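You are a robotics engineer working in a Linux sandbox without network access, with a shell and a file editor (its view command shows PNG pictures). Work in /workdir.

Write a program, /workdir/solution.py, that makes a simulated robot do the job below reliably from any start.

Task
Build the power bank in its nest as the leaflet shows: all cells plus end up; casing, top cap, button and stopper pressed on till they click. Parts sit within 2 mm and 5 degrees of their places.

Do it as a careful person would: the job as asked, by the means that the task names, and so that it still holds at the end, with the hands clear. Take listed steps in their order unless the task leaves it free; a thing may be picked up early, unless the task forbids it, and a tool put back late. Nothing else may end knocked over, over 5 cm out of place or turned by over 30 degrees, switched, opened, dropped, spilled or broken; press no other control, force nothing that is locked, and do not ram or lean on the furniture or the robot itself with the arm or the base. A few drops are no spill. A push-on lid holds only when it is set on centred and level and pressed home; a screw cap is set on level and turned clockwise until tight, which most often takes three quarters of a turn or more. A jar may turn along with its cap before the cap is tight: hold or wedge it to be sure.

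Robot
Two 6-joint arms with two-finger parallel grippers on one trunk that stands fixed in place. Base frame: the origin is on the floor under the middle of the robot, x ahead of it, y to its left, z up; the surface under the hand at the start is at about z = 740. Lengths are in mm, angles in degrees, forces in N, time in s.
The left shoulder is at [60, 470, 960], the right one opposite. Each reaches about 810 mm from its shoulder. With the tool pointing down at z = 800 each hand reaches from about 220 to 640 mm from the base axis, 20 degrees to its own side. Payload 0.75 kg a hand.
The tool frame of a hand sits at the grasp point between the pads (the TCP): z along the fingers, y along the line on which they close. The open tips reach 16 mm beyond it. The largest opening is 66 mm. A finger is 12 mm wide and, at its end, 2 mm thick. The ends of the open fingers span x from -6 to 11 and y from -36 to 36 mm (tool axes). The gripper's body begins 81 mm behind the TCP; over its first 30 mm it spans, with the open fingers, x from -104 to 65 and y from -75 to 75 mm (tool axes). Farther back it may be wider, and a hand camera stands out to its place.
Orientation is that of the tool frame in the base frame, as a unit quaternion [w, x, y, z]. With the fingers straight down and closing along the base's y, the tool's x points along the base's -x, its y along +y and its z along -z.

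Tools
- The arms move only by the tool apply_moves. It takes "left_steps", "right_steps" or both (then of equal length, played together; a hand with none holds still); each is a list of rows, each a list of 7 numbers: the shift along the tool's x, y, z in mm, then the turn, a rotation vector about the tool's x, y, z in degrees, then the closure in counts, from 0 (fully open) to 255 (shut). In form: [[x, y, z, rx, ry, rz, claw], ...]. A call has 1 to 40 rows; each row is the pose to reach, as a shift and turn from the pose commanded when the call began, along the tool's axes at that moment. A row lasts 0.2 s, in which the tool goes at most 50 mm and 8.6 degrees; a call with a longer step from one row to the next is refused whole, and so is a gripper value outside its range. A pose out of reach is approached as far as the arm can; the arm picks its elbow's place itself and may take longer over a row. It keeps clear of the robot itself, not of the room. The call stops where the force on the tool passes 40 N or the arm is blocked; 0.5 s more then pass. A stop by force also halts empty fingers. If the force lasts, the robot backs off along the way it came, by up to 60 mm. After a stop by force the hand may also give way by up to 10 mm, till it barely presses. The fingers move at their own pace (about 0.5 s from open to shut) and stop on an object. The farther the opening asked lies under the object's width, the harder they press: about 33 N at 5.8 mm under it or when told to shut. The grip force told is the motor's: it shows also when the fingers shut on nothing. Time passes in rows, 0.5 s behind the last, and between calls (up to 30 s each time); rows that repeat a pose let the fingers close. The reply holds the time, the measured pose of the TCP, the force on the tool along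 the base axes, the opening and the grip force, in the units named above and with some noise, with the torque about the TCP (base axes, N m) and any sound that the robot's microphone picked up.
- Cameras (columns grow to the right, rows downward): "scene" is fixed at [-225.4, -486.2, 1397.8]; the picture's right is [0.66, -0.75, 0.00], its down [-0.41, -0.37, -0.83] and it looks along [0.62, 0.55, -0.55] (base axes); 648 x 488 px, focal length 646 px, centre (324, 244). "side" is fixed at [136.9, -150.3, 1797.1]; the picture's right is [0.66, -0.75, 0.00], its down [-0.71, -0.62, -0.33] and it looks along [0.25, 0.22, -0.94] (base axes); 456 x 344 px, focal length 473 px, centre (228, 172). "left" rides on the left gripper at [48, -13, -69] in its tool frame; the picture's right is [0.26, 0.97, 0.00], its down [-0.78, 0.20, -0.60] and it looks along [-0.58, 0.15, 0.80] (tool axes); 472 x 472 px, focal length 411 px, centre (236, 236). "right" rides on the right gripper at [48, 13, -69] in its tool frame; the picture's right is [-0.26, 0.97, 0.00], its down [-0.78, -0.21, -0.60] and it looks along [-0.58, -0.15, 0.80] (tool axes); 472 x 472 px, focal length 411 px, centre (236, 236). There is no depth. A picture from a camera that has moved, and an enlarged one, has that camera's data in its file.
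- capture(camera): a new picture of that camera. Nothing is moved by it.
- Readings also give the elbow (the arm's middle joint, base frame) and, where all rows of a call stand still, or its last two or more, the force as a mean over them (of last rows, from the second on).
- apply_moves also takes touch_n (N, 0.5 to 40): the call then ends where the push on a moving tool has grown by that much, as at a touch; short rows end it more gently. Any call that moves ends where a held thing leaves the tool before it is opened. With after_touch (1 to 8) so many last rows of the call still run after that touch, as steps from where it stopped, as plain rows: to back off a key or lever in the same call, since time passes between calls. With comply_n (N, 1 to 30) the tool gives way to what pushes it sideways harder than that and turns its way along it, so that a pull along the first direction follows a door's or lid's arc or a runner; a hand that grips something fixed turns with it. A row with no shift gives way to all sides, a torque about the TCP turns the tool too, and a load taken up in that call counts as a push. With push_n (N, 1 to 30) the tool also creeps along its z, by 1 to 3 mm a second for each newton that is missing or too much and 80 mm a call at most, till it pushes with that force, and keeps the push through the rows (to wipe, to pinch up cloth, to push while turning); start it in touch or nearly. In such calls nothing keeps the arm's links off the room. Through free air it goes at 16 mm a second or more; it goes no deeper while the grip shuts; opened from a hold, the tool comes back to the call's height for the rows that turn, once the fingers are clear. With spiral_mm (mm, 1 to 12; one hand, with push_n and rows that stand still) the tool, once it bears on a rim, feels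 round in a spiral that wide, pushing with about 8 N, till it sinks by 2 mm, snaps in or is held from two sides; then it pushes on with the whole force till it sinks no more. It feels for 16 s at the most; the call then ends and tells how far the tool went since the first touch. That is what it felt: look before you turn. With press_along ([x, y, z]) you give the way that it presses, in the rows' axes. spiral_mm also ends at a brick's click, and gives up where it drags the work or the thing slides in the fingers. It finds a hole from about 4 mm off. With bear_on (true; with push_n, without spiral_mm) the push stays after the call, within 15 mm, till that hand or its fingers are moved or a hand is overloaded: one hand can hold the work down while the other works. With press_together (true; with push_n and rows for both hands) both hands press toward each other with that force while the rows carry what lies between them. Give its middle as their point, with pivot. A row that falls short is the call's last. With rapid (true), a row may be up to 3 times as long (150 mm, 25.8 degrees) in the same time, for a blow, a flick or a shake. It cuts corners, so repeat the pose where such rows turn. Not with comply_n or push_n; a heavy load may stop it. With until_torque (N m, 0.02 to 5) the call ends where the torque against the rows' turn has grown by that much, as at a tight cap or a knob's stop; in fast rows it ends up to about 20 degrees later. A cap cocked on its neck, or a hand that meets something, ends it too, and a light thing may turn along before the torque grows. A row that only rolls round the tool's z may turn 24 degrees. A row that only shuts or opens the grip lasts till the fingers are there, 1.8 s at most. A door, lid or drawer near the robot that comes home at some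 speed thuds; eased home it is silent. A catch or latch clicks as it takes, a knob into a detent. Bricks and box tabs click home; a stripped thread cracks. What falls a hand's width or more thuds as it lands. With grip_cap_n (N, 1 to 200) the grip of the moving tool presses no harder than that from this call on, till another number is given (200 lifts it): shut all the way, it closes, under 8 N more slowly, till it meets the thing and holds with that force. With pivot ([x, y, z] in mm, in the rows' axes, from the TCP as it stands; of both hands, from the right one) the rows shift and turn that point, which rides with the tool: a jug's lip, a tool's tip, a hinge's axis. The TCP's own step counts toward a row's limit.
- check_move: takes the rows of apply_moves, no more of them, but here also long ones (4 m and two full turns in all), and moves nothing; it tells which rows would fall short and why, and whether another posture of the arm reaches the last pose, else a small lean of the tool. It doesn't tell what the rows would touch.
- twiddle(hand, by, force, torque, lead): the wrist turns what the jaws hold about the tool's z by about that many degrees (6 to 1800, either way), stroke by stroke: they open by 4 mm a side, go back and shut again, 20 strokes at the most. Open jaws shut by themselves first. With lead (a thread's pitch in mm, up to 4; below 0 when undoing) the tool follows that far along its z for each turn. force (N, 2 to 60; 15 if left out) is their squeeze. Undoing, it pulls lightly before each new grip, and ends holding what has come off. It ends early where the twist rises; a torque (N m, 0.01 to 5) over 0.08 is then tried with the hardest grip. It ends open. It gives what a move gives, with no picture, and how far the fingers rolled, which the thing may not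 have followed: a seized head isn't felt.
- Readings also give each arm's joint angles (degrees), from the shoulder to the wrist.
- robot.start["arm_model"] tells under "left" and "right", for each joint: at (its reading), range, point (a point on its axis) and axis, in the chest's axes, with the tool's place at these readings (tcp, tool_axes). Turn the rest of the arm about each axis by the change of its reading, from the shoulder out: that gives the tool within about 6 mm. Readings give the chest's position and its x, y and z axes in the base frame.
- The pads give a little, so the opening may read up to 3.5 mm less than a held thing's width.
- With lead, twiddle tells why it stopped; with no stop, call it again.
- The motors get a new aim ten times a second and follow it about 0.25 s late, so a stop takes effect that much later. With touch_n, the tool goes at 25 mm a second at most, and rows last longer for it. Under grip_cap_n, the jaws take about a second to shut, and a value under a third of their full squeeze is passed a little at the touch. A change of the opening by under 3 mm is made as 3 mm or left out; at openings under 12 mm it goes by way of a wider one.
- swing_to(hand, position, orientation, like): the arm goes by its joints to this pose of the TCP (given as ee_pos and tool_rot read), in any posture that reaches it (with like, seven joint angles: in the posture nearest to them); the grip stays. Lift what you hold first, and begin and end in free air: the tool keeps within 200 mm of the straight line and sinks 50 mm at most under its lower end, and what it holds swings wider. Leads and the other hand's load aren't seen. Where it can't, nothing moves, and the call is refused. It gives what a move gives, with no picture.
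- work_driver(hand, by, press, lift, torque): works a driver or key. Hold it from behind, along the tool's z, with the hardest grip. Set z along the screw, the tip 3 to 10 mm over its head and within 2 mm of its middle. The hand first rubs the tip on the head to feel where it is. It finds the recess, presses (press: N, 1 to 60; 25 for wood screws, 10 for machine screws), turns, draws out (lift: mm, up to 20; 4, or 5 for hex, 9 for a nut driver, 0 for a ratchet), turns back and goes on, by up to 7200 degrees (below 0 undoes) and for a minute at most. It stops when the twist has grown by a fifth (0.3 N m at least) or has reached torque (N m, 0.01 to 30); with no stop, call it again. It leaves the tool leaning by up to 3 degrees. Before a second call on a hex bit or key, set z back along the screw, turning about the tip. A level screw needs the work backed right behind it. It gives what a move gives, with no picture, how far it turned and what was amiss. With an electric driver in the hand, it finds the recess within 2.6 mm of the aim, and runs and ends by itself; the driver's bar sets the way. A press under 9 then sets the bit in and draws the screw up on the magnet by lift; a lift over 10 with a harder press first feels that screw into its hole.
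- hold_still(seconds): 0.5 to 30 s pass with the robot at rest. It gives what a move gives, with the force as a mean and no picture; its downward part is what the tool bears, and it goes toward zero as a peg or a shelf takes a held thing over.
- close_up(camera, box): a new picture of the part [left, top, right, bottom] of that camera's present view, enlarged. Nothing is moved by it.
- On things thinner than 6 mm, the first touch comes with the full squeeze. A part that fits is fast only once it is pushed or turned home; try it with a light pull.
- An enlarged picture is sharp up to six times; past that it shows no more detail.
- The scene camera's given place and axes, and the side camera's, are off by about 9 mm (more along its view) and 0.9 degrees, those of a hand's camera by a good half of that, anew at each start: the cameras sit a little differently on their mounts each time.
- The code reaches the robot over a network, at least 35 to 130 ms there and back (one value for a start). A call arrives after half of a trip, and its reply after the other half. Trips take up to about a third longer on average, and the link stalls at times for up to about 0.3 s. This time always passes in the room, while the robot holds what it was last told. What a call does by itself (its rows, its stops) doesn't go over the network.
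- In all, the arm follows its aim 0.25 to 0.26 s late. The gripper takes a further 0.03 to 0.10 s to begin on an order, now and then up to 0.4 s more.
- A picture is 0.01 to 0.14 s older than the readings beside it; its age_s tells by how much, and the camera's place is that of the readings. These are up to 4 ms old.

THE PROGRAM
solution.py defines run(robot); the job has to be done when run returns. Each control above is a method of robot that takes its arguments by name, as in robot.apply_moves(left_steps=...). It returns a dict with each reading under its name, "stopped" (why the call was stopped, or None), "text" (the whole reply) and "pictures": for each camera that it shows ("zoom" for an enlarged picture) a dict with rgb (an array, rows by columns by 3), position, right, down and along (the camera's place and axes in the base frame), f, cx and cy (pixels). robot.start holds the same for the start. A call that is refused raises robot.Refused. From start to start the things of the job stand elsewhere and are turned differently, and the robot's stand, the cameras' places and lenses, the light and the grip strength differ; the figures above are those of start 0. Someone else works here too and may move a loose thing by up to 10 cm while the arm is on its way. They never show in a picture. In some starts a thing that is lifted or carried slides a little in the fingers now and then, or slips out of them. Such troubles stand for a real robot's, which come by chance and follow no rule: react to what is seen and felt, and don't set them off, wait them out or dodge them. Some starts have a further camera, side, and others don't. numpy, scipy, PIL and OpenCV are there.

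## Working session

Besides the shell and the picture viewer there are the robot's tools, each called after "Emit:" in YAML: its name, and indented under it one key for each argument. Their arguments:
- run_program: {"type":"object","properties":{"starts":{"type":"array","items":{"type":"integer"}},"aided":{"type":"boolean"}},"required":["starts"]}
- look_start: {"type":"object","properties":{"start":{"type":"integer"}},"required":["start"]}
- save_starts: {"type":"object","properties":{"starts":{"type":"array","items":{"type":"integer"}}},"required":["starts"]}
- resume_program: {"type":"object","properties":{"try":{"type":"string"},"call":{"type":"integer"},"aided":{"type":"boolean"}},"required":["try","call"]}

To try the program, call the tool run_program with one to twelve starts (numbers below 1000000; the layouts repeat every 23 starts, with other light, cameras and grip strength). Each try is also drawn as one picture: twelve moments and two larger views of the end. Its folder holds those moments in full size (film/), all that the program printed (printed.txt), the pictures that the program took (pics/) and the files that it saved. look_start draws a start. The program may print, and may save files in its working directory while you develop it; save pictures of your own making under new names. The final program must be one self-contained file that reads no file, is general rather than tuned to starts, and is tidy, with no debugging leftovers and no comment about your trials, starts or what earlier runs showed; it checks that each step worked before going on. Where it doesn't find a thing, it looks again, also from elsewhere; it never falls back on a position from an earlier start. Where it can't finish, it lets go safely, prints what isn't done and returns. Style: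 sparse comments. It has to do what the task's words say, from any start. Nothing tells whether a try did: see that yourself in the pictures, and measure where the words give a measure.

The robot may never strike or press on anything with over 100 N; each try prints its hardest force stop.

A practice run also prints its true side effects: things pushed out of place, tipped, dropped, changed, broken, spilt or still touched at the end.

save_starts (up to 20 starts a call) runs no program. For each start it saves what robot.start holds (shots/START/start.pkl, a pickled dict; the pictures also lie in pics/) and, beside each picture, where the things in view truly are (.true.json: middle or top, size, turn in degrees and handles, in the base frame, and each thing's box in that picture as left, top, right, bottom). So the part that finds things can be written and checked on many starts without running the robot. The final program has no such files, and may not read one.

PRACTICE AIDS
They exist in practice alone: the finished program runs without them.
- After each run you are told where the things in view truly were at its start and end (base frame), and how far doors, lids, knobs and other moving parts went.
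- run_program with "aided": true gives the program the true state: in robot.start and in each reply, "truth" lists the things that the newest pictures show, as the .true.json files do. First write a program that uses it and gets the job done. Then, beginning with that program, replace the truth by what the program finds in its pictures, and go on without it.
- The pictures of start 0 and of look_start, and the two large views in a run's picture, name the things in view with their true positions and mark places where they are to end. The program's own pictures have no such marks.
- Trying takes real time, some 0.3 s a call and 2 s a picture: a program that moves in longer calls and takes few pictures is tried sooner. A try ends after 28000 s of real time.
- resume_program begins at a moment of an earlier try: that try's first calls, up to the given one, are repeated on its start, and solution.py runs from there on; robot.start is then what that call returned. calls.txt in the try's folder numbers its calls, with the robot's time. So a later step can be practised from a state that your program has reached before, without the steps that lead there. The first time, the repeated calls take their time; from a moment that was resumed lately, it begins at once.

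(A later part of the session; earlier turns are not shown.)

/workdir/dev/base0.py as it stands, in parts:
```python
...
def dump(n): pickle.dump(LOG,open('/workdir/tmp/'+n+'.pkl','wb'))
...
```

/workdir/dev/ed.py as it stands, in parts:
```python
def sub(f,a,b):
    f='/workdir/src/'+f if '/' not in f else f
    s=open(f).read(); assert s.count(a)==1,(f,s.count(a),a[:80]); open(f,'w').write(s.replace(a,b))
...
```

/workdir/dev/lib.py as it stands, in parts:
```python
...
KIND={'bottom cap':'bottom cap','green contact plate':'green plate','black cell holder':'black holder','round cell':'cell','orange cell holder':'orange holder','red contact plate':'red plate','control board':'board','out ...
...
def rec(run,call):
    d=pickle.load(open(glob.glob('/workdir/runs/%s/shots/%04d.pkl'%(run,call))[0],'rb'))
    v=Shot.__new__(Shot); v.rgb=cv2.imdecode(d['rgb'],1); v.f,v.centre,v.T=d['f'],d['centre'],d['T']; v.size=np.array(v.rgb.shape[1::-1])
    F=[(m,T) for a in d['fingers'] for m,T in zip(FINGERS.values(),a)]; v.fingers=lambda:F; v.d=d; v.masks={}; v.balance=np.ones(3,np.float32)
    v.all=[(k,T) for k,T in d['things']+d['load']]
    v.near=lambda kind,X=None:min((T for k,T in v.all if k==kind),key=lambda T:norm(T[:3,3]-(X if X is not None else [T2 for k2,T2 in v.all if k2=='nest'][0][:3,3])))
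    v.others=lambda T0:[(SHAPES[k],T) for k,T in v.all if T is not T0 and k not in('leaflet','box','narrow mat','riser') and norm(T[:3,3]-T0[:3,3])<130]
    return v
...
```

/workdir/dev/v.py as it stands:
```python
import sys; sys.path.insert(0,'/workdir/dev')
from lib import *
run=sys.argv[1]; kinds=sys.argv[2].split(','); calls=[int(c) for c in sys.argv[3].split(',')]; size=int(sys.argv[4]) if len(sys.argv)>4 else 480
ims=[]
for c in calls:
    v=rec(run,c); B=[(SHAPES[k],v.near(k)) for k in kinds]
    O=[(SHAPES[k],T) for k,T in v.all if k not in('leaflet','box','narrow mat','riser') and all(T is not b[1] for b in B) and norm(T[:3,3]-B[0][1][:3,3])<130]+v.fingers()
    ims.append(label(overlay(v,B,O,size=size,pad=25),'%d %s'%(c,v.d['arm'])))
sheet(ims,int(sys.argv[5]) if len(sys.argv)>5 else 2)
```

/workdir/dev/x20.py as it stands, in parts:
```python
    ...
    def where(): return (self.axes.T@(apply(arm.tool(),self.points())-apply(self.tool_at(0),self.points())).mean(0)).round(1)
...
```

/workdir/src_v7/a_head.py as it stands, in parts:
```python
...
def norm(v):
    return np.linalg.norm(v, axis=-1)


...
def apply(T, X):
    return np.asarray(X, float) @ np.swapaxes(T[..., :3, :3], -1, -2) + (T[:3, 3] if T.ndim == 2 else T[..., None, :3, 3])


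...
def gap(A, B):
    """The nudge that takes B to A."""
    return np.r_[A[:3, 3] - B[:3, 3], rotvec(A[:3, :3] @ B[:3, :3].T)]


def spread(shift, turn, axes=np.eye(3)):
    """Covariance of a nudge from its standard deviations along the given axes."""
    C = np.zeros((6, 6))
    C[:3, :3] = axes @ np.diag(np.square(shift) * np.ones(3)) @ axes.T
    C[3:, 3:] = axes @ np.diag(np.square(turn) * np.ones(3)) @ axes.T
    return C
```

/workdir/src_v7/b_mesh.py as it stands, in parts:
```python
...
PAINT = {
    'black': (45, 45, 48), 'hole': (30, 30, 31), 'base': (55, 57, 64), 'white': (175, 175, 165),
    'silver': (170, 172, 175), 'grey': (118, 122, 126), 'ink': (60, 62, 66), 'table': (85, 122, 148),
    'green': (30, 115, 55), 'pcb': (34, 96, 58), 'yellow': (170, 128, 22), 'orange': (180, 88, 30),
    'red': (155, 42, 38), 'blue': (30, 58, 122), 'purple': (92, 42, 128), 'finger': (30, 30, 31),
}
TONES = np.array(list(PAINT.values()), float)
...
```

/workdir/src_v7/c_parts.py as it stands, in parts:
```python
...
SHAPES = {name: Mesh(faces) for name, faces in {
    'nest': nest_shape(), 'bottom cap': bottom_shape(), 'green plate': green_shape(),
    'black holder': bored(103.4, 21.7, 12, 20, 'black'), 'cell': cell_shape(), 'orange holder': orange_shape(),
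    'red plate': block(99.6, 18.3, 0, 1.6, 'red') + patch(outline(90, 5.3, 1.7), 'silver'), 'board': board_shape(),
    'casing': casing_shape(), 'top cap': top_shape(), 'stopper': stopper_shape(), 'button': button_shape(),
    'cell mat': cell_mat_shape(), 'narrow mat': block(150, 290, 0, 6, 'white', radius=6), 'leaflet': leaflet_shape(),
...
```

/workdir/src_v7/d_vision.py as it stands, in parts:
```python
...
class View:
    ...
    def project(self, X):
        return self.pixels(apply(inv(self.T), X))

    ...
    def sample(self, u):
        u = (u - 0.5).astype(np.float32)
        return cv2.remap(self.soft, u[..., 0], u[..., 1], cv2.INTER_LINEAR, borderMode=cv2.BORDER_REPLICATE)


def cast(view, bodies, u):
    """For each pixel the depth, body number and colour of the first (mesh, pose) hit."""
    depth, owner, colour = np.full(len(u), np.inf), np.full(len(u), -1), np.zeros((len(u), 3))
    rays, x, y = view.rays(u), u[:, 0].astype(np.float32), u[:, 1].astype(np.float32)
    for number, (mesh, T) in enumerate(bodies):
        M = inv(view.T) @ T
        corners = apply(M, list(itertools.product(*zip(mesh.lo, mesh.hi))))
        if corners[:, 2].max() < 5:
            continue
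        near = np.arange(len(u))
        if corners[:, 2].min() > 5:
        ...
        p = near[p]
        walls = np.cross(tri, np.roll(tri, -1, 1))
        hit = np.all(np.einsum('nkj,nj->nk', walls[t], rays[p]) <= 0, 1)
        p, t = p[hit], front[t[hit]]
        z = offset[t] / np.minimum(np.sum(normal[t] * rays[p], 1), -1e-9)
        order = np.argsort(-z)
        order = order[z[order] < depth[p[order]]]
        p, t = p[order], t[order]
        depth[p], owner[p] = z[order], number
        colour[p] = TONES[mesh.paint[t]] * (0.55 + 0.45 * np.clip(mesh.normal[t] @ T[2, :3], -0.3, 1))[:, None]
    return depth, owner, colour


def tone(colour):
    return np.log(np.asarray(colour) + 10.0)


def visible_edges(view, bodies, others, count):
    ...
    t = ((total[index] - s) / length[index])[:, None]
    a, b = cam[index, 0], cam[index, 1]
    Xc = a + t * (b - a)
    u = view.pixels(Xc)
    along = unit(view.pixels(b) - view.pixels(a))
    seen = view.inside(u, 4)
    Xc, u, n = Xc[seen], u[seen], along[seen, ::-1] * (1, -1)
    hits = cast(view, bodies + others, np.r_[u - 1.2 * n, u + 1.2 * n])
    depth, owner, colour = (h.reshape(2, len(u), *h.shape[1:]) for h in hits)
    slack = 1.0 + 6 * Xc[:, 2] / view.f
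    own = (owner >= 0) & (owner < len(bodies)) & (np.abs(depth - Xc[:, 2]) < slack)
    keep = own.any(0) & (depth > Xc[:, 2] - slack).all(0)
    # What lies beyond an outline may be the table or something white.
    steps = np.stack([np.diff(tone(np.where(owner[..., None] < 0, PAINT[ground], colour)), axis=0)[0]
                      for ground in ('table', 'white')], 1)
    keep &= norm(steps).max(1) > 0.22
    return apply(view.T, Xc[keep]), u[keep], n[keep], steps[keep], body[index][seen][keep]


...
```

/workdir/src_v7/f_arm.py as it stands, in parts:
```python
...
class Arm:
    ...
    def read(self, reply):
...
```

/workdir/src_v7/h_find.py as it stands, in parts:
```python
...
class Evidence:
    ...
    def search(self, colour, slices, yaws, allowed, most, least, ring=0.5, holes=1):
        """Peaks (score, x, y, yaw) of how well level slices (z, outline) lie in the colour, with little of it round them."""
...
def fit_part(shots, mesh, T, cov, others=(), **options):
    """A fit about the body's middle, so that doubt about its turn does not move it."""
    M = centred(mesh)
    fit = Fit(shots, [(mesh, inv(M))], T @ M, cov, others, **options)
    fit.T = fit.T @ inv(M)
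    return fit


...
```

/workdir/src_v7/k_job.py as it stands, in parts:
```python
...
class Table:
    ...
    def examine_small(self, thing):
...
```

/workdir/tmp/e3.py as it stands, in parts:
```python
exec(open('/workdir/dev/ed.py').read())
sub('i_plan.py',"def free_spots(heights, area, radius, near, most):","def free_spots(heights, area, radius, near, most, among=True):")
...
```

View /workdir/tmp/m1.png

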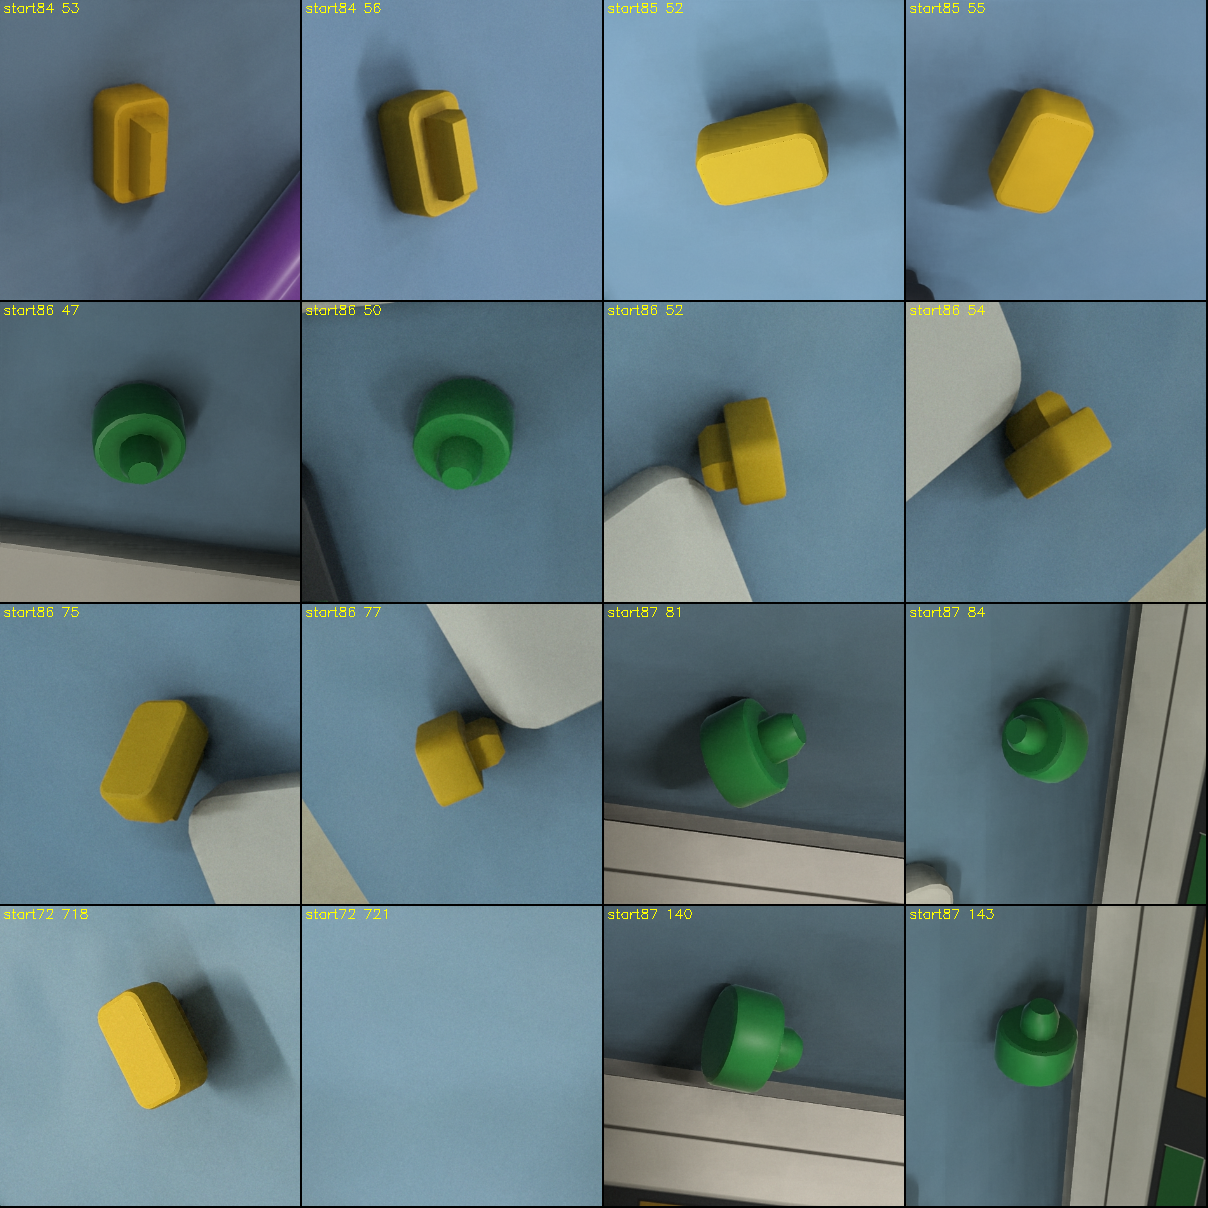

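```bash
cd /workdir; ls -d runs/*/shots | sed 's/_start.*//' | uniq -c; cat > dev/cas.py <<'E'
import glob,re
for f in sorted(glob.glob('/workdir/runs/03[2-7]_start*/log.txt')):
    L=[l.rstrip() for l in open(f) if l.startswith('[')]
    out=[];on=False
    for l in L:
        if 'PICK' in l:
            on='PICK casing' in l and 'ASIDE' in l and re.search(r'at \[\s*-?54',l)
            if on: out.append('\n   '+l.split()[0]+' '+l.split()[3][0]+' c'+l.split()[5]+' '+re.sub(r'\s+',' ',l[l.index(' at '):]))
        elif on:
            if 'GRIPPED' in l: out.append('w'+l.split()[2])
            if 'TROUBLE' in l: out.append('!!'+(re.search(r'row \d+',l).group() if 'row' in l else l[-40:])); on=False
            if 'locate casing' in l and 'TRUE' in l: out.append('t'+l.split()[-1])
    if out: print(f[14:25],' '.join(out))
E
python3 dev/cas.py | cut -c1-150 | head -120
```

```text
      3 runs/022
      2 runs/023
      1 runs/025
      1 runs/027
      2 runs/029
      1 runs/030
      8 runs/032
      6 runs/033
     12 runs/034
     12 runs/035
      1 runs/036
     12 runs/037
032_start23 
   [736] l c10.6  at [-54.5 7. 4.2] z [0. 0.69 0.72] 15.1 15.1 t90 t90 t92 
   [755] l c5.5  at [-54.5 -7. 77. ] z [ 0. -0.64 -0.77] 15.1 15.1 t90 !!row 2 
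   [769] l c5.6  at [-54.5 -7. 77.8] z [ 0. -0.69 -0.72] 15.1 15.1 t90 !!row 3 
   [783] l c5.3  at [-54.5 -7. 77. ] z [ 0. -0.64 -0.77] 15.1 15.1 t90 !!row 2 
   [797] l c5.6  at [-54.5 -7. 77.8] z [ 0. -0.69 -0.72] 15.1 15.1 t90 !!row 2 
   [811] l c5.6  at [54.5 7. 77.8] z [ 0. 0.69 -0.72] 15.1 15.1 t90 !!row 3 
   [824] l c5.6  at [-54.5 -7. 77.8] z [ 0. -0.69 -0.72] 15.1 15.1 t90 !!row 2 
   [838] l c5.6  at [-54.5 -7. 77.8] z [ 0. -0.69 -0.72] 15.1 15.1 t90 
   [840] l c5.6  at [-54.5 -7. 77.8] z [ 0. -0.69 -0.72] 15.1 15.1 t90 !!row 2 
   [854] l c5.6  at [-54.5 -7. 77.8] z [ 0. -0.69 -0.72] 15.1 15.1 t90 
   [856] l c5.6  at [-54.5 -7. 77.8] z [ 0. -0.69 -0.72] 15.1 15.1 t90 !!row 2 
   [870] l c5.6  at [-54.5 -7. 77.8] z [ 0. -0.69 -0.72] 15.1 15.1 t90 
   [872] l c5.7  at [-54.5 -7. 77.8] z [ 0. -0.69 -0.72] 15.1 15.1 t90 t90 t90 !!in ['deliver', 'put_down', 'sight_load']
032_start28 
   [950] l c5.8  at [-54.5 -7. 77. ] z [ 0. -0.64 -0.77] 15.1 15.1 t88 t88 t0
032_start32 
   [1025] l c15.4  at [-54.5 7. 2.6] z [0. 0.82 0.57] 15.1 15.1 t90 t87 t90 
   [1043] l c6.4  at [54.5 -7. 77.8] z [ 0. -0.69 -0.72] 15.1 15.1 t90 !!s not where it was') in ['pick', 'lose'] 
   [1071] l c11.0  at [54.5 7. 3.4] z [0. 0.75 0.66] 15.1 15.1 t90 t90 !! the hand') in ['deliver', 'sight_load']
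034_start10 
   [494] l c11.0  at [-54.5 -7. 3.4] z [ 0. -0.75 0.66] 15.1 15.1 t85 w0.6 t85 t91 
   [513] l c5.9  at [-54.5 7. 77.8] z [ 0. 0.69 -0.72] 15.1 15.1 t90 w0.9 t90 t1
034_start11 
   [679] l c10.2  at [-54.5 -7. 78.6] z [ 0. -0.75 -0.66] 15.1 15.1 t90 w0.5 t89 t1 
   [766] l c13.9  at [-54.5 -7. 79.4] z [ 0. -0.82 -0.57] 15.1 15.1 t90 w0.5 t92 t5
034_start2/ 
   [533] l c10.7  at [-54.5 -7. 3.4] z [ 0. -0.75 0.66] 15.1 15.1 t90 w0.5 t90 t90 
   [552] l c5.8  at [-54.5 7. 77. ] z [ 0. 0.64 -0.77] 15.1 15.1 t90 w0.8 t90 t1
034_start23 
   [595] l c10.6  at [-54.5 7. 3.4] z [0. 0.75 0.66] 15.1 15.1 t93 w0.6 t93 t92 
   [613] l c5.7  at [-54.5 7. 77.8] z [ 0. 0.69 -0.72] 15.1 15.1 t90 w0.6 t90 t2
034_start24 
   [509] l c6.4  at [-54.5 7. 78.6] z [ 0. 0.75 -0.66] 15.1 15.1 t96 w0.6 t96 t2
034_start28 
   [519] l c5.8  at [-54.5 -7. 77. ] z [ 0. -0.64 -0.77] 15.1 15.1 t88 w0.6 t88 t4
034_start3/ 
   [580] l c5.6  at [-54.5 -7. 77.8] z [ 0. -0.69 -0.72] 15.1 15.1 t90 w0.8 t90 t1
034_start30 
   [522] l c17.5  at [54.5 -7. 4.2] z [ 0. -0.69 0.72] 15.1 15.1 t90 
   [526] l c19.9  at [-54.5 7. 2.6] z [0. 0.82 0.57] 8.1 15.1 t90 
   [529] l c17.6  at [-54.5 7. 4.2] z [0. 0.69 0.72] 15.1 15.1 t90 
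   [532] l c16.2  at [-54.5 7. 4.2] z [0. 0.69 0.72] 15.1 15.1 t90 w1.1 t91 !!eliver', 'put_down', 'travel', 'course'] 
   [552] l c5.8  at [-54.5 7. 77.8] z [ 0. 0.69 -0.72] 15.1 15.1 t90 
   [555] l c6.1  at [-54.5 7. 78.6] z [ 0. 0.75 -0.66] 15.1 15.1 t90 w0.6 t90 t1 
   [610] l c11.7  at [-54.5 7. 2.6] z [0. 0.82 0.57] 15.1 15.1 t86 !!s not where it was') in ['pick', 'lose'] 
   [661] l c10.8  at [54.5 7. 2.6] z [0. 0.82 0.57] 15.1 15.1 t86 w0.6 t85 t90 
   [679] l c5.6  at [-54.5 7. 77.8] z [ 0. 0.69 -0.72] 15.1 15.1 t90 w0.8 t90 t1
034_start32 
   [492] l c17.7  at [-54.5 7. 2.6] z [0. 0.82 0.57] 15.1 15.1 t90 w1.2 t89 t90 
   [511] r c7.6  at [-54.5 -7. 77. ] z [ 0. -0.64 -0.77] 15.1 15.1 t80 
   [515] r c6.7  at [54.5 7. 77. ] z [ 0. 0.64 -0.77] 15.1 15.1 t80 w0.6 t81 t1
034_start4/ 
   [793] l c7.8  at [-54.5 7. 77.8] z [ 0. 0.69 -0.72] 15.1 15.1 t90 w0.6 t90 t1
034_start6/ 
   [466] l c6.4  at [-54.5 -7. 77. ] z [ 0. -0.64 -0.77] 15.1 15.1 t85 
   [470] l c6.4  at [-54.5 -7. 77. ] z [ 0. -0.64 -0.77] 15.1 15.1 t85 w0.8 t85 t1
035_start31 
   [697] l c8.4  at [54.5 7. 77.8] z [ 0. 0.69 -0.72] 15.1 15.1 w0.7
035_start37 
   [579] l c5.7  at [54.5 7. 77. ] z [ 0. 0.64 -0.77] 15.1 15.1 t85 w0.8 t85 t1
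035_start38 
   [515] l c7.3  at [-54.5 7. 77. ] z [ 0. 0.64 -0.77] 15.1 15.1 t88 w0.8 t88 t1
035_start39 
   [750] l c10.9  at [-54.5 7. 2.6] z [0. 0.82 0.57] 15.1 15.1 t93 w0.4 t94 t91 
   [769] l c5.8  at [-54.5 -7. 77. ] z [ 0. -0.64 -0.77] 15.1 15.1 t90 w0.8 t90 t2
035_start41 
   [502] l c5.9  at [-54.5 -7. 77. ] z [ 0. -0.64 -0.77] 15.1 15.1 t88 w0.8 t88 t1
035_start42 
   [613] l c6.5  at [-54.5 -7. 77.8] z [ 0. -0.69 -0.72] 15.1 15.1 t90 w0.8 t90 t2
035_start44 
   [874] l c7.9  at [-54.5 7. 79.4] z [ 0. 0.82 -0.57] 15.1 15.1 t90 w0.9 t90 t3
037_start72 
   [450] l c5.6  at [-54.5 -7. 77.8] z [ 0. -0.69 -0.72] 15.1 15.1 t90 w0.8 t90 t1
037_start77 
   [560] l c7.9  at [-54.5 -7. 77.8] z [ 0. -0.69 -0.72] 15.1 15.1 t89 w0.9 t89 !!row 8 
   [598] l c11.9  at [54.5 7. 5. ] z [0. 0.64 0.77] 15.1 15.1 t90 w0.9 t96 t103 
   [616] r c7.2  at [-54.5 7. 78.6] z [ 0. 0.75 -0.66] 15.1 15.1 t90 
   [620] r c7.3  at [-54.5 7. 78.6] z [ 0. 0.75 -0.66] 15.1 15.1 t90 w0.6 t90 !!row 16 
   [660] r c5.4  at [-54.5 7. 77. ] z [ 0. 0.64 -0.77] 15.1 15.1 t90 
   [663] r c6.4  at [54.5 -7. 77. ] z [ 0. -0.64 -0.77] 15.1 15.1 t90 
   [666] r c5.4  at [-54.5 7. 77. ] z [ 0. 0.64 -0.77] 15.1 15.1 t90 
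   [669] r c6.4  at [54.5 -7. 77. ] z [ 0. -0.64 -0.77] 15.1 15.1 t90 !!s not where it was') in ['pick', 'lose'] 
   [697] r c10.6  at [-54.5 -7. 5. ] z [ 0. -0.64 0.77] 15.1 15.1 t90 
   [700] r c10.7  at [-54.5 -7. 4.2] z [ 0. -0.69 0.72] 15.1 15.1 t90 
   [703] r c10.3  at [-54.5 7. 5. ] z [0. 0.64 0.77] 15.1 15.1 t90 !!re it was') in ['pick', 'grasp', 'lose'] 
   [773] r c5.4  at [-54.5 7. 77. ] z [ 0. 0.64 -0.77] 15.1 15.1 t90 !!not where it was') in ['choose', 'lose'] 
   [804] r c5.4  at [-54.5 7. 77. ] z [ 0. 0.64 -0.77] 15.1 15.1 t90 
   [807] r c5.3  at [-54.5 7. 77. ] z [ 0. 0.64 -0.77] 15.1 15.1 t90 !!re it was') in ['pick', 'grasp', 'lose'] 
   [845] r c11.0  at [-54.5 -7. 3.4] z [ 0. -0.75 0.66] 15.1 15.1 t90 !!s not where it was') in ['pick', 'lose']
037_start78 
   [54] l c11.4  at [-54.5 7. 3.4] z [0. 0.75 0.66] 15.1 15.1 t90 w0.7 t90 t91 
   [458] l c6.1  at [-54.5 -7. 77. ] z [ 0. -0.64 -0.77] 15.1 15.1 t90 
   [462] l c6.8  at [-54.5 -7. 78.6] z [ 0. -0.75 -0.66] 15.1 15.1 t90 !!s not where it was') in ['pick', 'lose'] 
   [490] l c6.0  at [-54.5 -7. 77. ] z [ 0. -0.64 -0.77] 15.1 15.1 t90 
   [493] l c5.6  at [-54.5 -7. 77. ] z [ 0. -0.64 -0.77] 15.1 15.1 t90 
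   [496] l c5.6  at [-54.5 -7. 77. ] z [ 0. -0.64 -0.77] 15.1 15.1 t90 
   [499] l c6.7  at [-54.5 -7. 78.6] z [ 0. -0.75 -0.66] 15.1 15.1 t90 
   [502] l c5.9  at [54.5 7. 77. ] z [ 0. 0.64 -0.77] 15.1 15.1 t90 
   [505] l c6.1  at [-54.5 -7. 77. ] z [ 0. -0.64 -0.77] 15.1 15.1 t90 
   [508] l c6.9  at [-54.5 -7. 78.6] z [ 0. -0.75 -0.66] 15.1 15.1 t90 
   [511] l c5.5  at [54.5 7. 77. ] z [ 0. 0.64 -0.77] 15.1 15.1 t90 
   [514] l c5.5  at [-54.5 -7. 77. ] z [ 0. -0.64 -0.77] 15.1 15.1 t90 
   [517] l c5.6  at [-54.5 -7. 77. ] z [ 0. -0.64 -0.77] 15.1 15.1 t90 !!s not where it was') in ['pick', 'lose'] 
   [548] l c6.0  at [-54.5 -7. 77. ] z [ 0. -0.64 -0.77] 15.1 15.1 t90 !!s not where it was') in ['pick', 'lose'] 
   [576] l c6.0  at [-54.5 -7. 77. ] z [ 0. -0.64 -0.77] 15.1 15.1 t90 w0.5 t90 t2
037_start81 
   [529] l c10.4  at [-54.5 7. 4.2] z [0. 0.69 0.72] 15.1 15.1 t91 
   [533] l c9.7  at [-54.5 7. 79.4] z [ 0. 0.82 -0.57] 15.1 15.1 t91 w0.6 t90 t4
037_start84 
   [523] l c7.3  at [-54.5 7. 77. ] z [ 0. 0.64 -0.77] 15.1 15.1 t88 w0.3 t84 !!row 5 
   [563] l c7.3  at [-54.5 7. 77. ] z [ 0. 0.64 -0.77] 15.1 15.1 t88 w0.8 t88 t1
037_start85 
   [461] l c11.1  at [-54.5 7. 5. ] z [0. 0.64 0.77] 15.1 15.1 t93 w0.7 t93 t89 
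   [482] l c6.2  at [54.5 -7. 77. ] z [ 0. -0.64 -0.77] 15.1 15.1 t90 w0.7 t90 t2
037_start88 
   [428] l c6.3  at [-54.5 -7. 77.8] z [ 0. -0.69 -0.72] 15.1 15.1 t90 w0.6 t90 t2
037_start89 
   [604] l c9.7  at [-54.5 -7. 77. ] z [ 0. -0.64 -0.77] 15.1 15.1 t90 w0.7 t90 t2
037_start91 
```

```bash
cd /workdir; grep -H "END" runs/03[0-7]*/log.txt | sed 's/runs.//;s/.log.txt//' | awk '{printf "%s b%s s%s r%s | ", $1,$3,$5,$7} END {print ""}'; W=190 dev/seg.sh 037 78 455 580 | grep -v "stack\|LOOK\|STOCK\|PICK" | head -40; sed -n 578,600p <(cat src/l_work.py) >/dev/null; grep -n "def best_leg" -A48 src/l_work.py
```

```text
030_start13:[678] b11 s927 r1568 | 032_start23:[892] b11 s1177 r1670 | 032_start24:[480] b1 s777 r1001 | 032_start28:[1568] b15 s2114 r3341 | 032_start30:[666] b10 s957 r1347 | 032_start32:[1087] b11 s1381 r1980 | 032_start36:[611] b0 s938 r1298 | 032_start40:[984] b10 s1294 r1847 | 032_start43:[1730] b0 s3208 r4500 | 034_start10:[744] b15 s1002 r1544 | 034_start11:[1019] b15 s1443 r2088 | 034_start2:[776] b15 s1110 r1619 | 034_start23:[846] b15 s1118 r1755 | 034_start24:[713] b15 s996 r1483 | 034_start28:[787] b15 s1159 r1801 | 034_start3:[858] b15 s1126 r1851 | 034_start30:[895] b14 s1308 r1831 | 034_start32:[1006] b1 s1531 r1996 | 034_start4:[1060] b15 s1337 r2039 | 034_start6:[904] b15 s1325 r1917 | 034_start8:[687] b7 s1047 r1440 | 035_start31:[871] b13 s1328 r2200 | 035_start35:[708] b2 s1024 r1613 | 035_start37:[796] b15 s1107 r1828 | 035_start38:[765] b15 s1138 r1861 | 035_start39:[963] b13 s1305 r2200 | 035_start41:[741] b15 s1072 r1705 | 035_start42:[893] b15 s1244 r2171 | 035_start44:[960] b11 s1341 r2200 | 035_start45:[987] b10 s1294 r2200 | 035_start59:[656] b15 s888 r1385 | 035_start63:[917] b9 s1228 r2200 | 035_start66:[757] b2 s1468 r2200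 | 037_start72:[836] b15 s1262 r1893 | 037_start77:[848] b11 s1251 r1737 | 037_start78:[801] b15 s1163 r1729 | 037_start81:[935] b15 s1350 r2196 | 037_start84:[839] b15 s1273 r1879 | 037_start85:[826] b15 s1162 r1833 | 037_start86:[832] b9 s1240 r1789 | 037_start87:[973] b8 s1294 r2300 | 037_start88:[702] b15 s1082 r1657 | 037_start89:[886] b15 s1330 r1898 | 037_start90:[242] b1 s365 r576 | 037_start91:[715] b15 s1046 r1615 | 
[458] SEEN board z [-0.1 -0.2 -0.1 -0.2] xy [[0.0, 0.6], [0.0, 0.4]] TRUE [490, -25, 829] yaw -90 tilt 0
[458] BUILT board 11 sim 694 real 1019 cpu 58 mem 259
[462] locate casing s0.36 n291 moved [ 8.9 -1. 19.4 7. 2. -1. ] [464.2 235.2 774.6] yaw -0.9 tilt 97.0 TRUE [455, 241, 760] yaw 180 tilt 90
[465] locate casing s0.23 n285 moved [-0.1 -3. 1.8 0.6 0.1 0.5] [464.4 232.2 775.9] yaw -0.4 tilt 97.6 TRUE [455, 241, 760] yaw 180 tilt 90
[465] TROUBLE Lost('the casing is not where it was') in ['pick', 'lose']
[469] AUDIT 11 []
[490] EXAMINED casing [455.5 236.6 760.1] yaw 179.3 tilt 89.9 TRUE [455, 241, 760] yaw 180 tilt 90
[493] locate casing s0.26 n301 moved [ 2.5 -3.1 3.9 -5.9 2.7 0.4] [458.4 233.7 768.2] yaw -0.4 tilt 83.9 TRUE [455, 241, 760] yaw 180 tilt 90
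[496] locate casing s0.35 n285 moved [-1.8 0.5 13.4 3.1 -2.9 0.1] [456.5 234.1 779.4] yaw -0.2 tilt 87.0 TRUE [455, 241, 760] yaw 180 tilt 90
[499] locate casing s0.39 n293 moved [ 9. -0.4 8. 10. 1.9 -1.2] [464.7 233.9 780.3] yaw -1.3 tilt 97.0 TRUE [455, 241, 760] yaw 180 tilt 90
[502] locate casing s0.41 n267 moved [-2.4 -1. 19.2 -1.7 -8.9 -5.1] [459.3 233.1 800.3] yaw -6.4 tilt 95.8 TRUE [455, 241, 760] yaw 180 tilt 90
[505] locate casing s0.41 n332 moved [15.1 1.2 16.8 -2.5 11.3 5.3] [477.7 233.9 819.3] yaw 179.1 tilt 92.7 TRUE [455, 241, 760] yaw 180 tilt 90
[508] locate casing s0.37 n316 moved [-11.2 -4.2 5.3 8.2 0.5 -0.1] [466.4 230.3 818.8] yaw -0.5 tilt 100.9 TRUE [455, 241, 760] yaw 180 tilt 90
[511] locate casing s0.30 n259 moved [ 0.6 -0.6 -9.3 -10.7 -6.7 -3.2] [465.1 229.1 816.9] yaw -3.8 tilt 90.5 TRUE [455, 241, 760] yaw 180 tilt 90
[514] locate casing s0.37 n323 moved [-6.4 7.8 -0.4 0.8 -0.4 0.3] [459. 236.8 815.9] yaw 176.4 tilt 91.3 TRUE [455, 241, 760] yaw 180 tilt 90
[517] locate casing s0.31 n305 moved [ 5. -6.9 2.1 -0.3 2. 0.6] [464.3 229.9 818.3] yaw -3.0 tilt 90.9 TRUE [455, 241, 760] yaw 180 tilt 90
[520] locate casing s0.34 n258 moved [ 0.7 -0.7 -1.1 -0.1 -0. -0.1] [465. 229.3 817.3] yaw -3.0 tilt 90.8 TRUE [455, 241, 760] yaw 180 tilt 90
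[522] TROUBLE Lost('the casing is not where it was') in ['pick', 'lose']
[527] AUDIT 11 []
[548] EXAMINED casing [455.9 236.3 759.8] yaw 179.1 tilt 89.5 TRUE [455, 241, 760] yaw 180 tilt 90
[551] locate casing s0.21 n309 moved [ 2.3 -0.1 1. -0.3 -0.1 0.5] [458.5 236.3 761. ] yaw -0.4 tilt 89.2 TRUE [455, 241, 760] yaw 180 tilt 90
[551] TROUBLE Lost('the casing is not where it was') in ['pick', 'lose']
[555] AUDIT 11 []
[576] EXAMINED casing [455.9 236.5 760.2] yaw 179.2 tilt 89.5 TRUE [455, 241, 760] yaw 180 tilt 90
[579] locate casing s0.20 n308 moved [ 2.4 -2.9 -0.1 -0. 0.1 0.3] [458.6 233.5 760.1] yaw -0.5 tilt 89.5 TRUE [455, 241, 760] yaw 180 tilt 90
581:    def best_leg(self, things, aside):
582-        """The cheapest carry of one of the things, or else of a neighbour that is in their way."""
583-        for spots in (16, 40):
584-            legs = [leg for thing in things if (leg := self.route(thing, aside, spots=spots))]
585-            if legs:
586-                return min(legs, key=lambda leg: leg.cost)
587-        for thing in things:
588-            spacing = {other: min(norm(other.middle() - X) for X in (thing.middle(), self.nest.T[:3, 3]))
589-                       for other in self.loose if other is not thing and self.cleared[other.kind] < 2 * KINDS[other.kind].count}
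590-            near = sorted(spacing, key=spacing.get)[:6]
591-            for blockers in [[other] for other in near] + [near]:
592-                freed = self.route(thing, aside, without=blockers)
593-                legs = [leg for other in (blockers if freed else ())
594-                        if (leg := self.route(other, aside=True, avoid=[thing.middle(), other.middle(), freed.end[:3, 3]]))]
595-                if legs:
596-                    leg = min(legs, key=lambda leg: leg.cost)
597-                    self.cleared[leg.thing.kind] += 1
598-                    return leg
599-
600-    def choose(self):
601-        """What to carry next: what lies in the nest, what the stack will put out of reach, or the part whose turn it is.
602-
603-        None if a part had to be raked first.
604-        """
605-        kind = self.steps_left()[0].kind
606-        due, inside = [t for t in self.loose if t.kind == kind], [t for t in self.loose if self.in_nest(t)]
607-        if not due:
608-            raise Lost('no %s is in sight' % kind)
609-        if inside and (leg := self.best_leg(inside, len(inside) > 1 or inside[0] not in due)):
610-            return leg
611-        for thing in self.loose:
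612-            if thing.kind != kind and not thing.can_wait:
613-                thing.can_wait, waiting = True, self.route(thing, later=True)
614-                if not waiting or waiting.cost > 8:
615-                    leg = self.route(thing, aside=True) if waiting else self.best_leg([thing], True)
616-                    if leg and (not waiting or leg.cost < waiting.cost - 0.5):
617-                        thing.can_wait = False
618-                        return None if self.rake(thing, leg) else leg
619-                    if self.rake(thing, waiting):
620-                        thing.can_wait = False
621-                        return None
622-        leg = self.best_leg(due, False)
623-        if self.rake(due[0], leg):
624-            return None
625-        if not leg:
626-            self.lose(due[0])
627-        return leg
628-
629-    def look_over(self, arm, thing, hold):
```

```bash
cd /workdir; OMP_NUM_THREADS=1 timeout 100 python3 dev/v.py 037_start78 casing 462,490,493,551,579,576 400 3
```

```text
(no output)
```

View /workdir/tmp/m1.png

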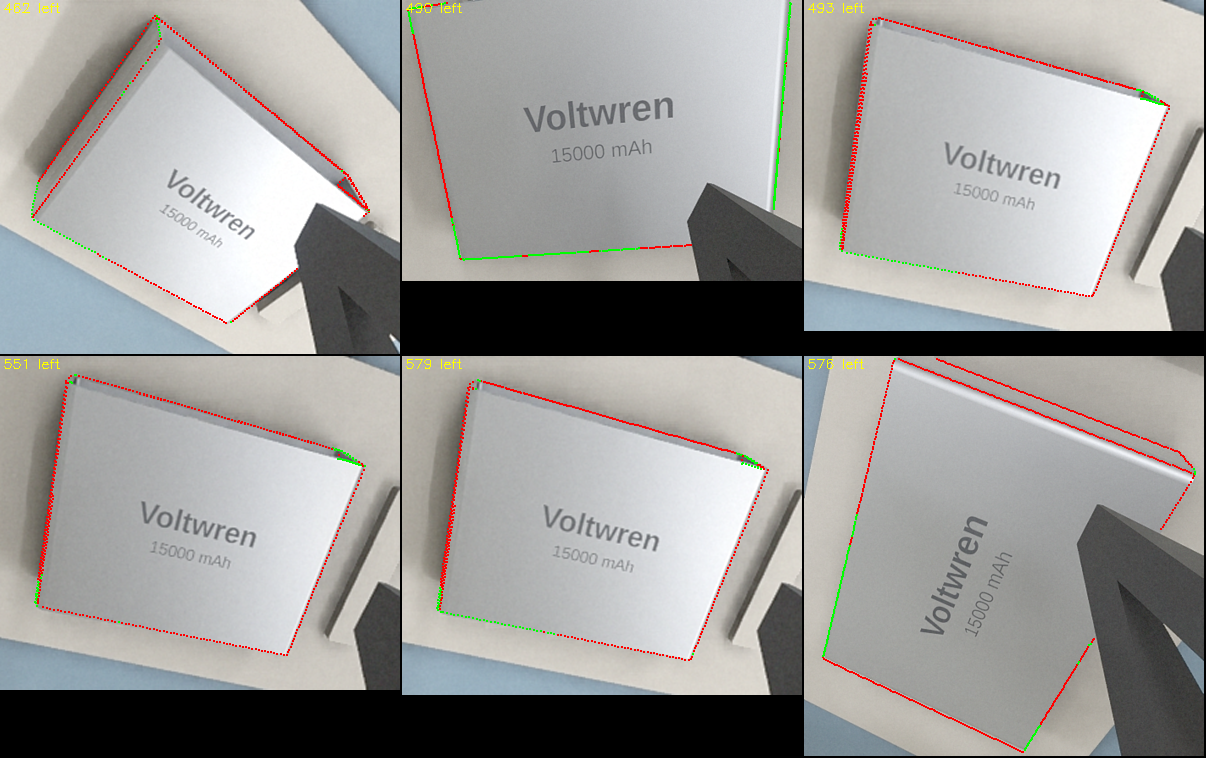

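```bash
cd /workdir; cat src/b_mesh.py | head -89; grep -c "snap" runs/037_start{72,78,81,85,88,89,91}/log.txt; cat > dev/smallset.py <<'E'
import sys; sys.path.insert(0,'/workdir/dev')
from lib import *
import re
D=[]
for f in sorted(glob.glob('/workdir/runs/03[2-7]_start*/log.txt')):
    run=f.split('/')[3]
    have=sorted(int(os.path.basename(x)[:4]) for x in glob.glob('/workdir/runs/%s/shots/*.pkl'%run))
    for l in open(f):
        m=re.match(r'\[(\d+)\] EXAMINED (button|stopper).*tilt ([\d.]+) TRUE',l) or re.match(r"\[(\d+)\] TROUBLE Lost\('the (button|stopper) .*examine_small()",l)
        if m:
            cs=[h for h in have if h<=int(m[1])][-2:]
            V=[rec(run,c) for c in cs]
            tr=[t for t in (V[1].d['truth'] or []) if KIND.get(t['name'])==m[2]]
            if tr and all(v.f>600 for v in V): D.append((run,cs,m[2],m[3],tr[0]))
pickle.dump(D,open('/workdir/tmp/small.pkl','wb'))
print(len(D)); print(collections.Counter((d[2],int(round(d[4]['tilt']/10)*10)) for d in D))
print([(d[0],d[1][1],d[2][0],d[3],d[4]['tilt']) for d in D if not d[3] or abs(float(d[3])-d[4]['tilt'])>15])
E
OMP_NUM_THREADS=1 timeout 200 python3 dev/smallset.py
```

```text
# ---------------------------------------------------------------- shapes

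PAINT = {
    'black': (45, 45, 48), 'hole': (30, 30, 31), 'base': (55, 57, 64), 'white': (175, 175, 165),
    'silver': (170, 172, 175), 'grey': (118, 122, 126), 'ink': (60, 62, 66), 'table': (85, 122, 148),
    'green': (30, 115, 55), 'pcb': (34, 96, 58), 'yellow': (170, 128, 22), 'orange': (180, 88, 30),
    'red': (155, 42, 38), 'blue': (30, 58, 122), 'purple': (92, 42, 128), 'finger': (30, 30, 31),
}
TONES = np.array(list(PAINT.values()), float)


def outline(length, width, z, radius=0.0, x=0.0, y=0.0, steps=4):
    """A level loop: a rectangle, its corners rounded if a radius is given."""
    points = []
    for k, (sx, sy) in enumerate(((1, 1), (-1, 1), (-1, -1), (1, -1))):
        for a in np.radians(90 * k + (np.linspace(0, 90, steps + 1) if radius else np.zeros(1))):
            points.append((x + sx * (length / 2 - radius) + radius * np.cos(a),
                           y + sy * (width / 2 - radius) + radius * np.sin(a), z))
    return np.array(points)


def circle(diameter, z, x=0.0, y=0.0, n=24):
    a = np.arange(n) * 2 * np.pi / n
    return np.c_[x + diameter / 2 * np.cos(a), y + diameter / 2 * np.sin(a), np.full(n, z)]


def square_round(x0, x1, width, z, x, n=24):
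    """A rectangle as a loop that pairs point for point with a circle about x."""
    d = circle(2, 0, n=n)[:, :2]
    d /= np.abs(d).max(1, keepdims=True)
    return np.c_[x + d[:, 0] * np.where(d[:, 0] > 0, x1 - x, x - x0), d[:, 1] * width / 2, np.full(n, z)]


def patch(loop, paint):
    return [(loop[0], loop[i], loop[i + 1], paint) for i in range(1, len(loop) - 1)]


def loft(loops, paint, ends=True):
    """Skin over loops that run up the outside and down the inside; paint is one name or one per band."""
    paints = [paint] * (len(loops) + 1) if isinstance(paint, str) else paint
    faces = patch(loops[0][::-1], paints[0]) + patch(loops[-1], paints[-1]) if ends else []
    for a, b, colour in zip(loops, loops[1:], paints[1:]):
        for i in range(len(a)):
            faces += [(a[i - 1], a[i], b[i], colour), (a[i - 1], b[i], b[i - 1], colour)]
    return faces


def block(length, width, z0, z1, paint, x=0.0, y=0.0, radius=0.0):
    return loft([outline(length, width, z, radius, x, y) for z in (z0, z1)], paint)


class Mesh:
    """Painted triangles and the edges between them that can show in a picture."""

    def __init__(self, faces):
        tri = np.array([f[:3] for f in faces])
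        normal = np.cross(tri[:, 1] - tri[:, 0], tri[:, 2] - tri[:, 0])
        keep = norm(normal) > 1e-9
        self.tri, self.normal = tri[keep], unit(normal[keep])
        self.paint = np.array([list(PAINT).index(f[3]) for f in faces])[keep]
        self.lo, self.hi = self.tri.min((0, 1)), self.tri.max((0, 1))
        keys = [[tuple(v) for v in t] for t in np.round(self.tri, 3).tolist()]
        sides = {}
        for i, t in enumerate(keys):
            for k in range(3):
                sides.setdefault(tuple(sorted((t[k - 1], t[k]))), []).append((i, k))
        edges = []
        for users in sides.values():
            (i, k), j = users[0], users[-1][0]
            cos = self.normal[i] @ self.normal[j]
            alike = i != j and self.paint[i] == self.paint[j]
            if not (alike and cos > 0.9999):
                edges.append((i, j, k, not (alike and cos > 0.85)))
        i, j, k, sharp = np.array(edges).T
        self.ends = np.stack([self.tri[i, k - 1], self.tri[i, k]], 1)
        self.beside, self.sharp = np.c_[i, j], sharp > 0

    def skin(self):
        """Points all over the surface, close enough to leave no gap in a height map."""
        points = []
        for tri in self.tri:
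            a, b, c = np.roll(tri, -np.argmin(norm(np.roll(tri, -1, 0) - np.roll(tri, -2, 0))), 0)
            s = np.linspace(0, 1, int(max(norm(b - a), norm(c - a)) / 1.2) + 2)[:, None, None]
            t = np.linspace(0, 1, int(norm(c - b) / 1.2) + 2)[:, None]
            points.append((a + s * (b - a + t * (c - b))).reshape(-1, 3))
        points = np.concatenate(points)
        return points[np.unique(np.floor(points / 0.9) @ (1, 2 ** 12, 2 ** 24), return_index=True)[1]]
runs/037_start72/log.txt:4
runs/037_start78/log.txt:4
runs/037_start81/log.txt:4
runs/037_start85/log.txt:4
runs/037_start88/log.txt:4
runs/037_start89/log.txt:4
runs/037_start91/log.txt:4
120
Counter({('button', 0): 45, ('stopper', 0): 43, ('button', 90): 8, ('stopper', 90): 8, ('stopper', 180): 6, ('stopper', 60): 5, ('button', 180): 4, ('stopper', 100): 1})
[('032_start28', 54, 'b', '', 90), ('032_start40', 50, 'b', '0.0', 180), ('032_start40', 54, 's', '111.6', 59), ('034_start8', 458, 's', '73.5', 90), ('035_start63', 49, 'b', '0.0', 180), ('035_start63', 804, 'b', '0.0', 180), ('037_start72', 721, 's', '', 97), ('037_start84', 56, 's', '0.0', 180), ('037_start85', 55, 's', '0.0', 60), ('037_start86', 50, 'b', '0.0', 180), ('037_start86', 54, 's', '', 59), ('037_start86', 77, 's', '13.3', 59), ('037_start87', 84, 'b', '', 90), ('037_start87', 143, 'b', '42.2', 90)]
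```

```bash
cd /workdir; cp -r src src_v7b 2>/dev/null; grep -n "cast(" src/*.py | cut -c1-170; cat > dev/p1.py <<'E'
exec(open('/workdir/dev/ed.py').read())
sub('d_vision.py','''    """For each pixel the depth, body number and colour of the first (mesh, pose) hit."""
    depth, owner, colour = np.full(len(u), np.inf), np.full(len(u), -1), np.zeros((len(u), 3))''','''    """For each pixel the depth, body number, paint and normal of the first (mesh, pose) hit."""
    depth, owner, paint, facing = np.full(len(u), np.inf), np.full(len(u), -1), np.zeros(len(u), int), np.zeros((len(u), 3))''')
sub('d_vision.py','''        depth[p], owner[p] = z[order], number
        colour[p] = TONES[mesh.paint[t]] * (0.55 + 0.45 * np.clip(mesh.normal[t] @ T[2, :3], -0.3, 1))[:, None]
    return depth, owner, colour''','''        depth[p], owner[p], paint[p], facing[p] = z[order], number, mesh.paint[t], mesh.normal[t] @ T[:3, :3].T
    return depth, owner, paint, facing''')
sub('d_vision.py','''    depth, owner, colour = (h.reshape(2, len(u), *h.shape[1:]) for h in hits)''','''    depth, owner, paint, facing = (h.reshape(2, len(u), *h.shape[1:]) for h in hits)''')
sub('d_vision.py','''    # What lies beyond an outline may be the table or something white.
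    steps = np.stack([np.diff(tone(np.where(owner[..., None] < 0, PAINT[ground], colour)), axis=0)[0]
                      for ground in ('table', 'white')], 1)
    keep &= norm(steps).max(1) > 0.22''','''    # What lies beyond an outline may be the table or something white, and the casing may glare.
    colour = TONES[paint] * (0.55 + 0.45 * np.clip(facing[..., 2:], -0.3, 1))
    glaring = np.where(paint[..., None] == list(PAINT).index('grey'), GLARE, colour)
    steps = np.stack([np.diff(tone(np.where(owner[..., None] < 0, PAINT[ground], shade)), axis=0)[0]
                      for ground, shade in (('table', colour), ('white', colour), ('white', glaring))], 1)
    keep &= norm(steps[:, :2]).max(1) > 0.22''')
sub('b_mesh.py','''TONES = np.array(list(PAINT.values()), float)''','''TONES, GLARE = np.array(list(PAINT.values()), float), (195, 203, 228)''')
E
python3 dev/p1.py; cat > dev/t_glare.py <<'E'
import sys; sys.path.insert(0,'/workdir/dev')
from lib import *
for c in (462,490,493,551,579,576):
    v=rec('037_start78',c); T=v.near('casing'); O=v.others(T)
    f=[fit_part([v],SHAPES['casing'],T,spread((2,2,1.2),(1,1,2))*k,O) for k in (1,12)]
    print(c,*['%.2f %s'%(x.score,gap(x.T,T).round(1)) for x in f])
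    X=apply(T,[(-40,-14.2,41),(0,-14.2,70),(45,-14.2,41),(62,14,41),(-62,14,41)]); print(v.sample(v.project(X)[None]).round()[0].tolist())
E
OMP_NUM_THREADS=1 timeout 100 python3 dev/t_glare.py
```

```text
src/d_vision.py:41:def cast(view, bodies, u):
src/d_vision.py:108:    hits = cast(view, bodies + others, np.r_[u - 1.2 * n, u + 1.2 * n])
src/h_find.py:297:    return shot.inside(u, 3) & (Xc[:, 2] > 10) & (cast(shot, [*bodies, *shot.fingers()], u)[0] > Xc[:, 2] - 1.5)
src/h_find.py:334:    own = cast(shot, [(thing.mesh, T), *others, *shot.fingers()], u)[1] == 0
462 0.62 [ 1.9  0.1  0.1 -0.4 -0.3 -0.8] 0.61 [ 0.5  0.3 -0.4 -0.1 -1.  -1. ]
[[253.0, 254.0, 254.0], [217.0, 221.0, 227.0], [128.0, 129.0, 127.0], [47.0, 44.0, 37.0], [35.0, 34.0, 34.0]]
490 0.59 [ 0.6  1.1 -2.6  0.2 -0.1  0. ] 0.60 [ 0.6  1.1 -2.7  0.3 -0.2  0. ]
[[178.0, 180.0, 186.0], [104.0, 106.0, 106.0], [110.0, 112.0, 109.0], [109.0, 110.0, 108.0], [184.0, 188.0, 192.0]]
493 0.68 [ 0.9  0.  -0.4  0.2 -0.2 -0.1] 0.68 [ 0.9  0.  -0.4  0.2 -0.2 -0.1]
[[224.0, 230.0, 237.0], [177.0, 180.0, 183.0], [141.0, 143.0, 141.0], [98.0, 93.0, 81.0], [143.0, 138.0, 130.0]]
551 0.67 [ 0.4  0.4 -0.2  0.4 -1.5  0.2] 0.68 [ 0.5  0.4  0.1  0.6 -1.9  0.1]
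[[193.0, 198.0, 203.0], [154.0, 157.0, 160.0], [118.0, 120.0, 118.0], [80.0, 77.0, 68.0], [112.0, 108.0, 101.0]]
579 0.66 [ 0.5  0.1 -0.4  0.4 -1.6  0.1] 0.66 [ 0.6  0.  -0.1  0.6 -2.   0. ]
[[212.0, 216.0, 222.0], [168.0, 172.0, 175.0], [133.0, 135.0, 133.0], [87.0, 83.0, 72.0], [124.0, 119.0, 112.0]]
576 0.60 [ 0.  -0.   0.2 -0.3  2.  -0.1] 0.61 [ 0.  -0.   0.2 -0.4  2.  -0.1]
[[118.0, 119.0, 116.0], [124.0, 125.0, 122.0], [134.0, 135.0, 139.0], [138.0, 131.0, 125.0], [115.0, 116.0, 112.0]]
```

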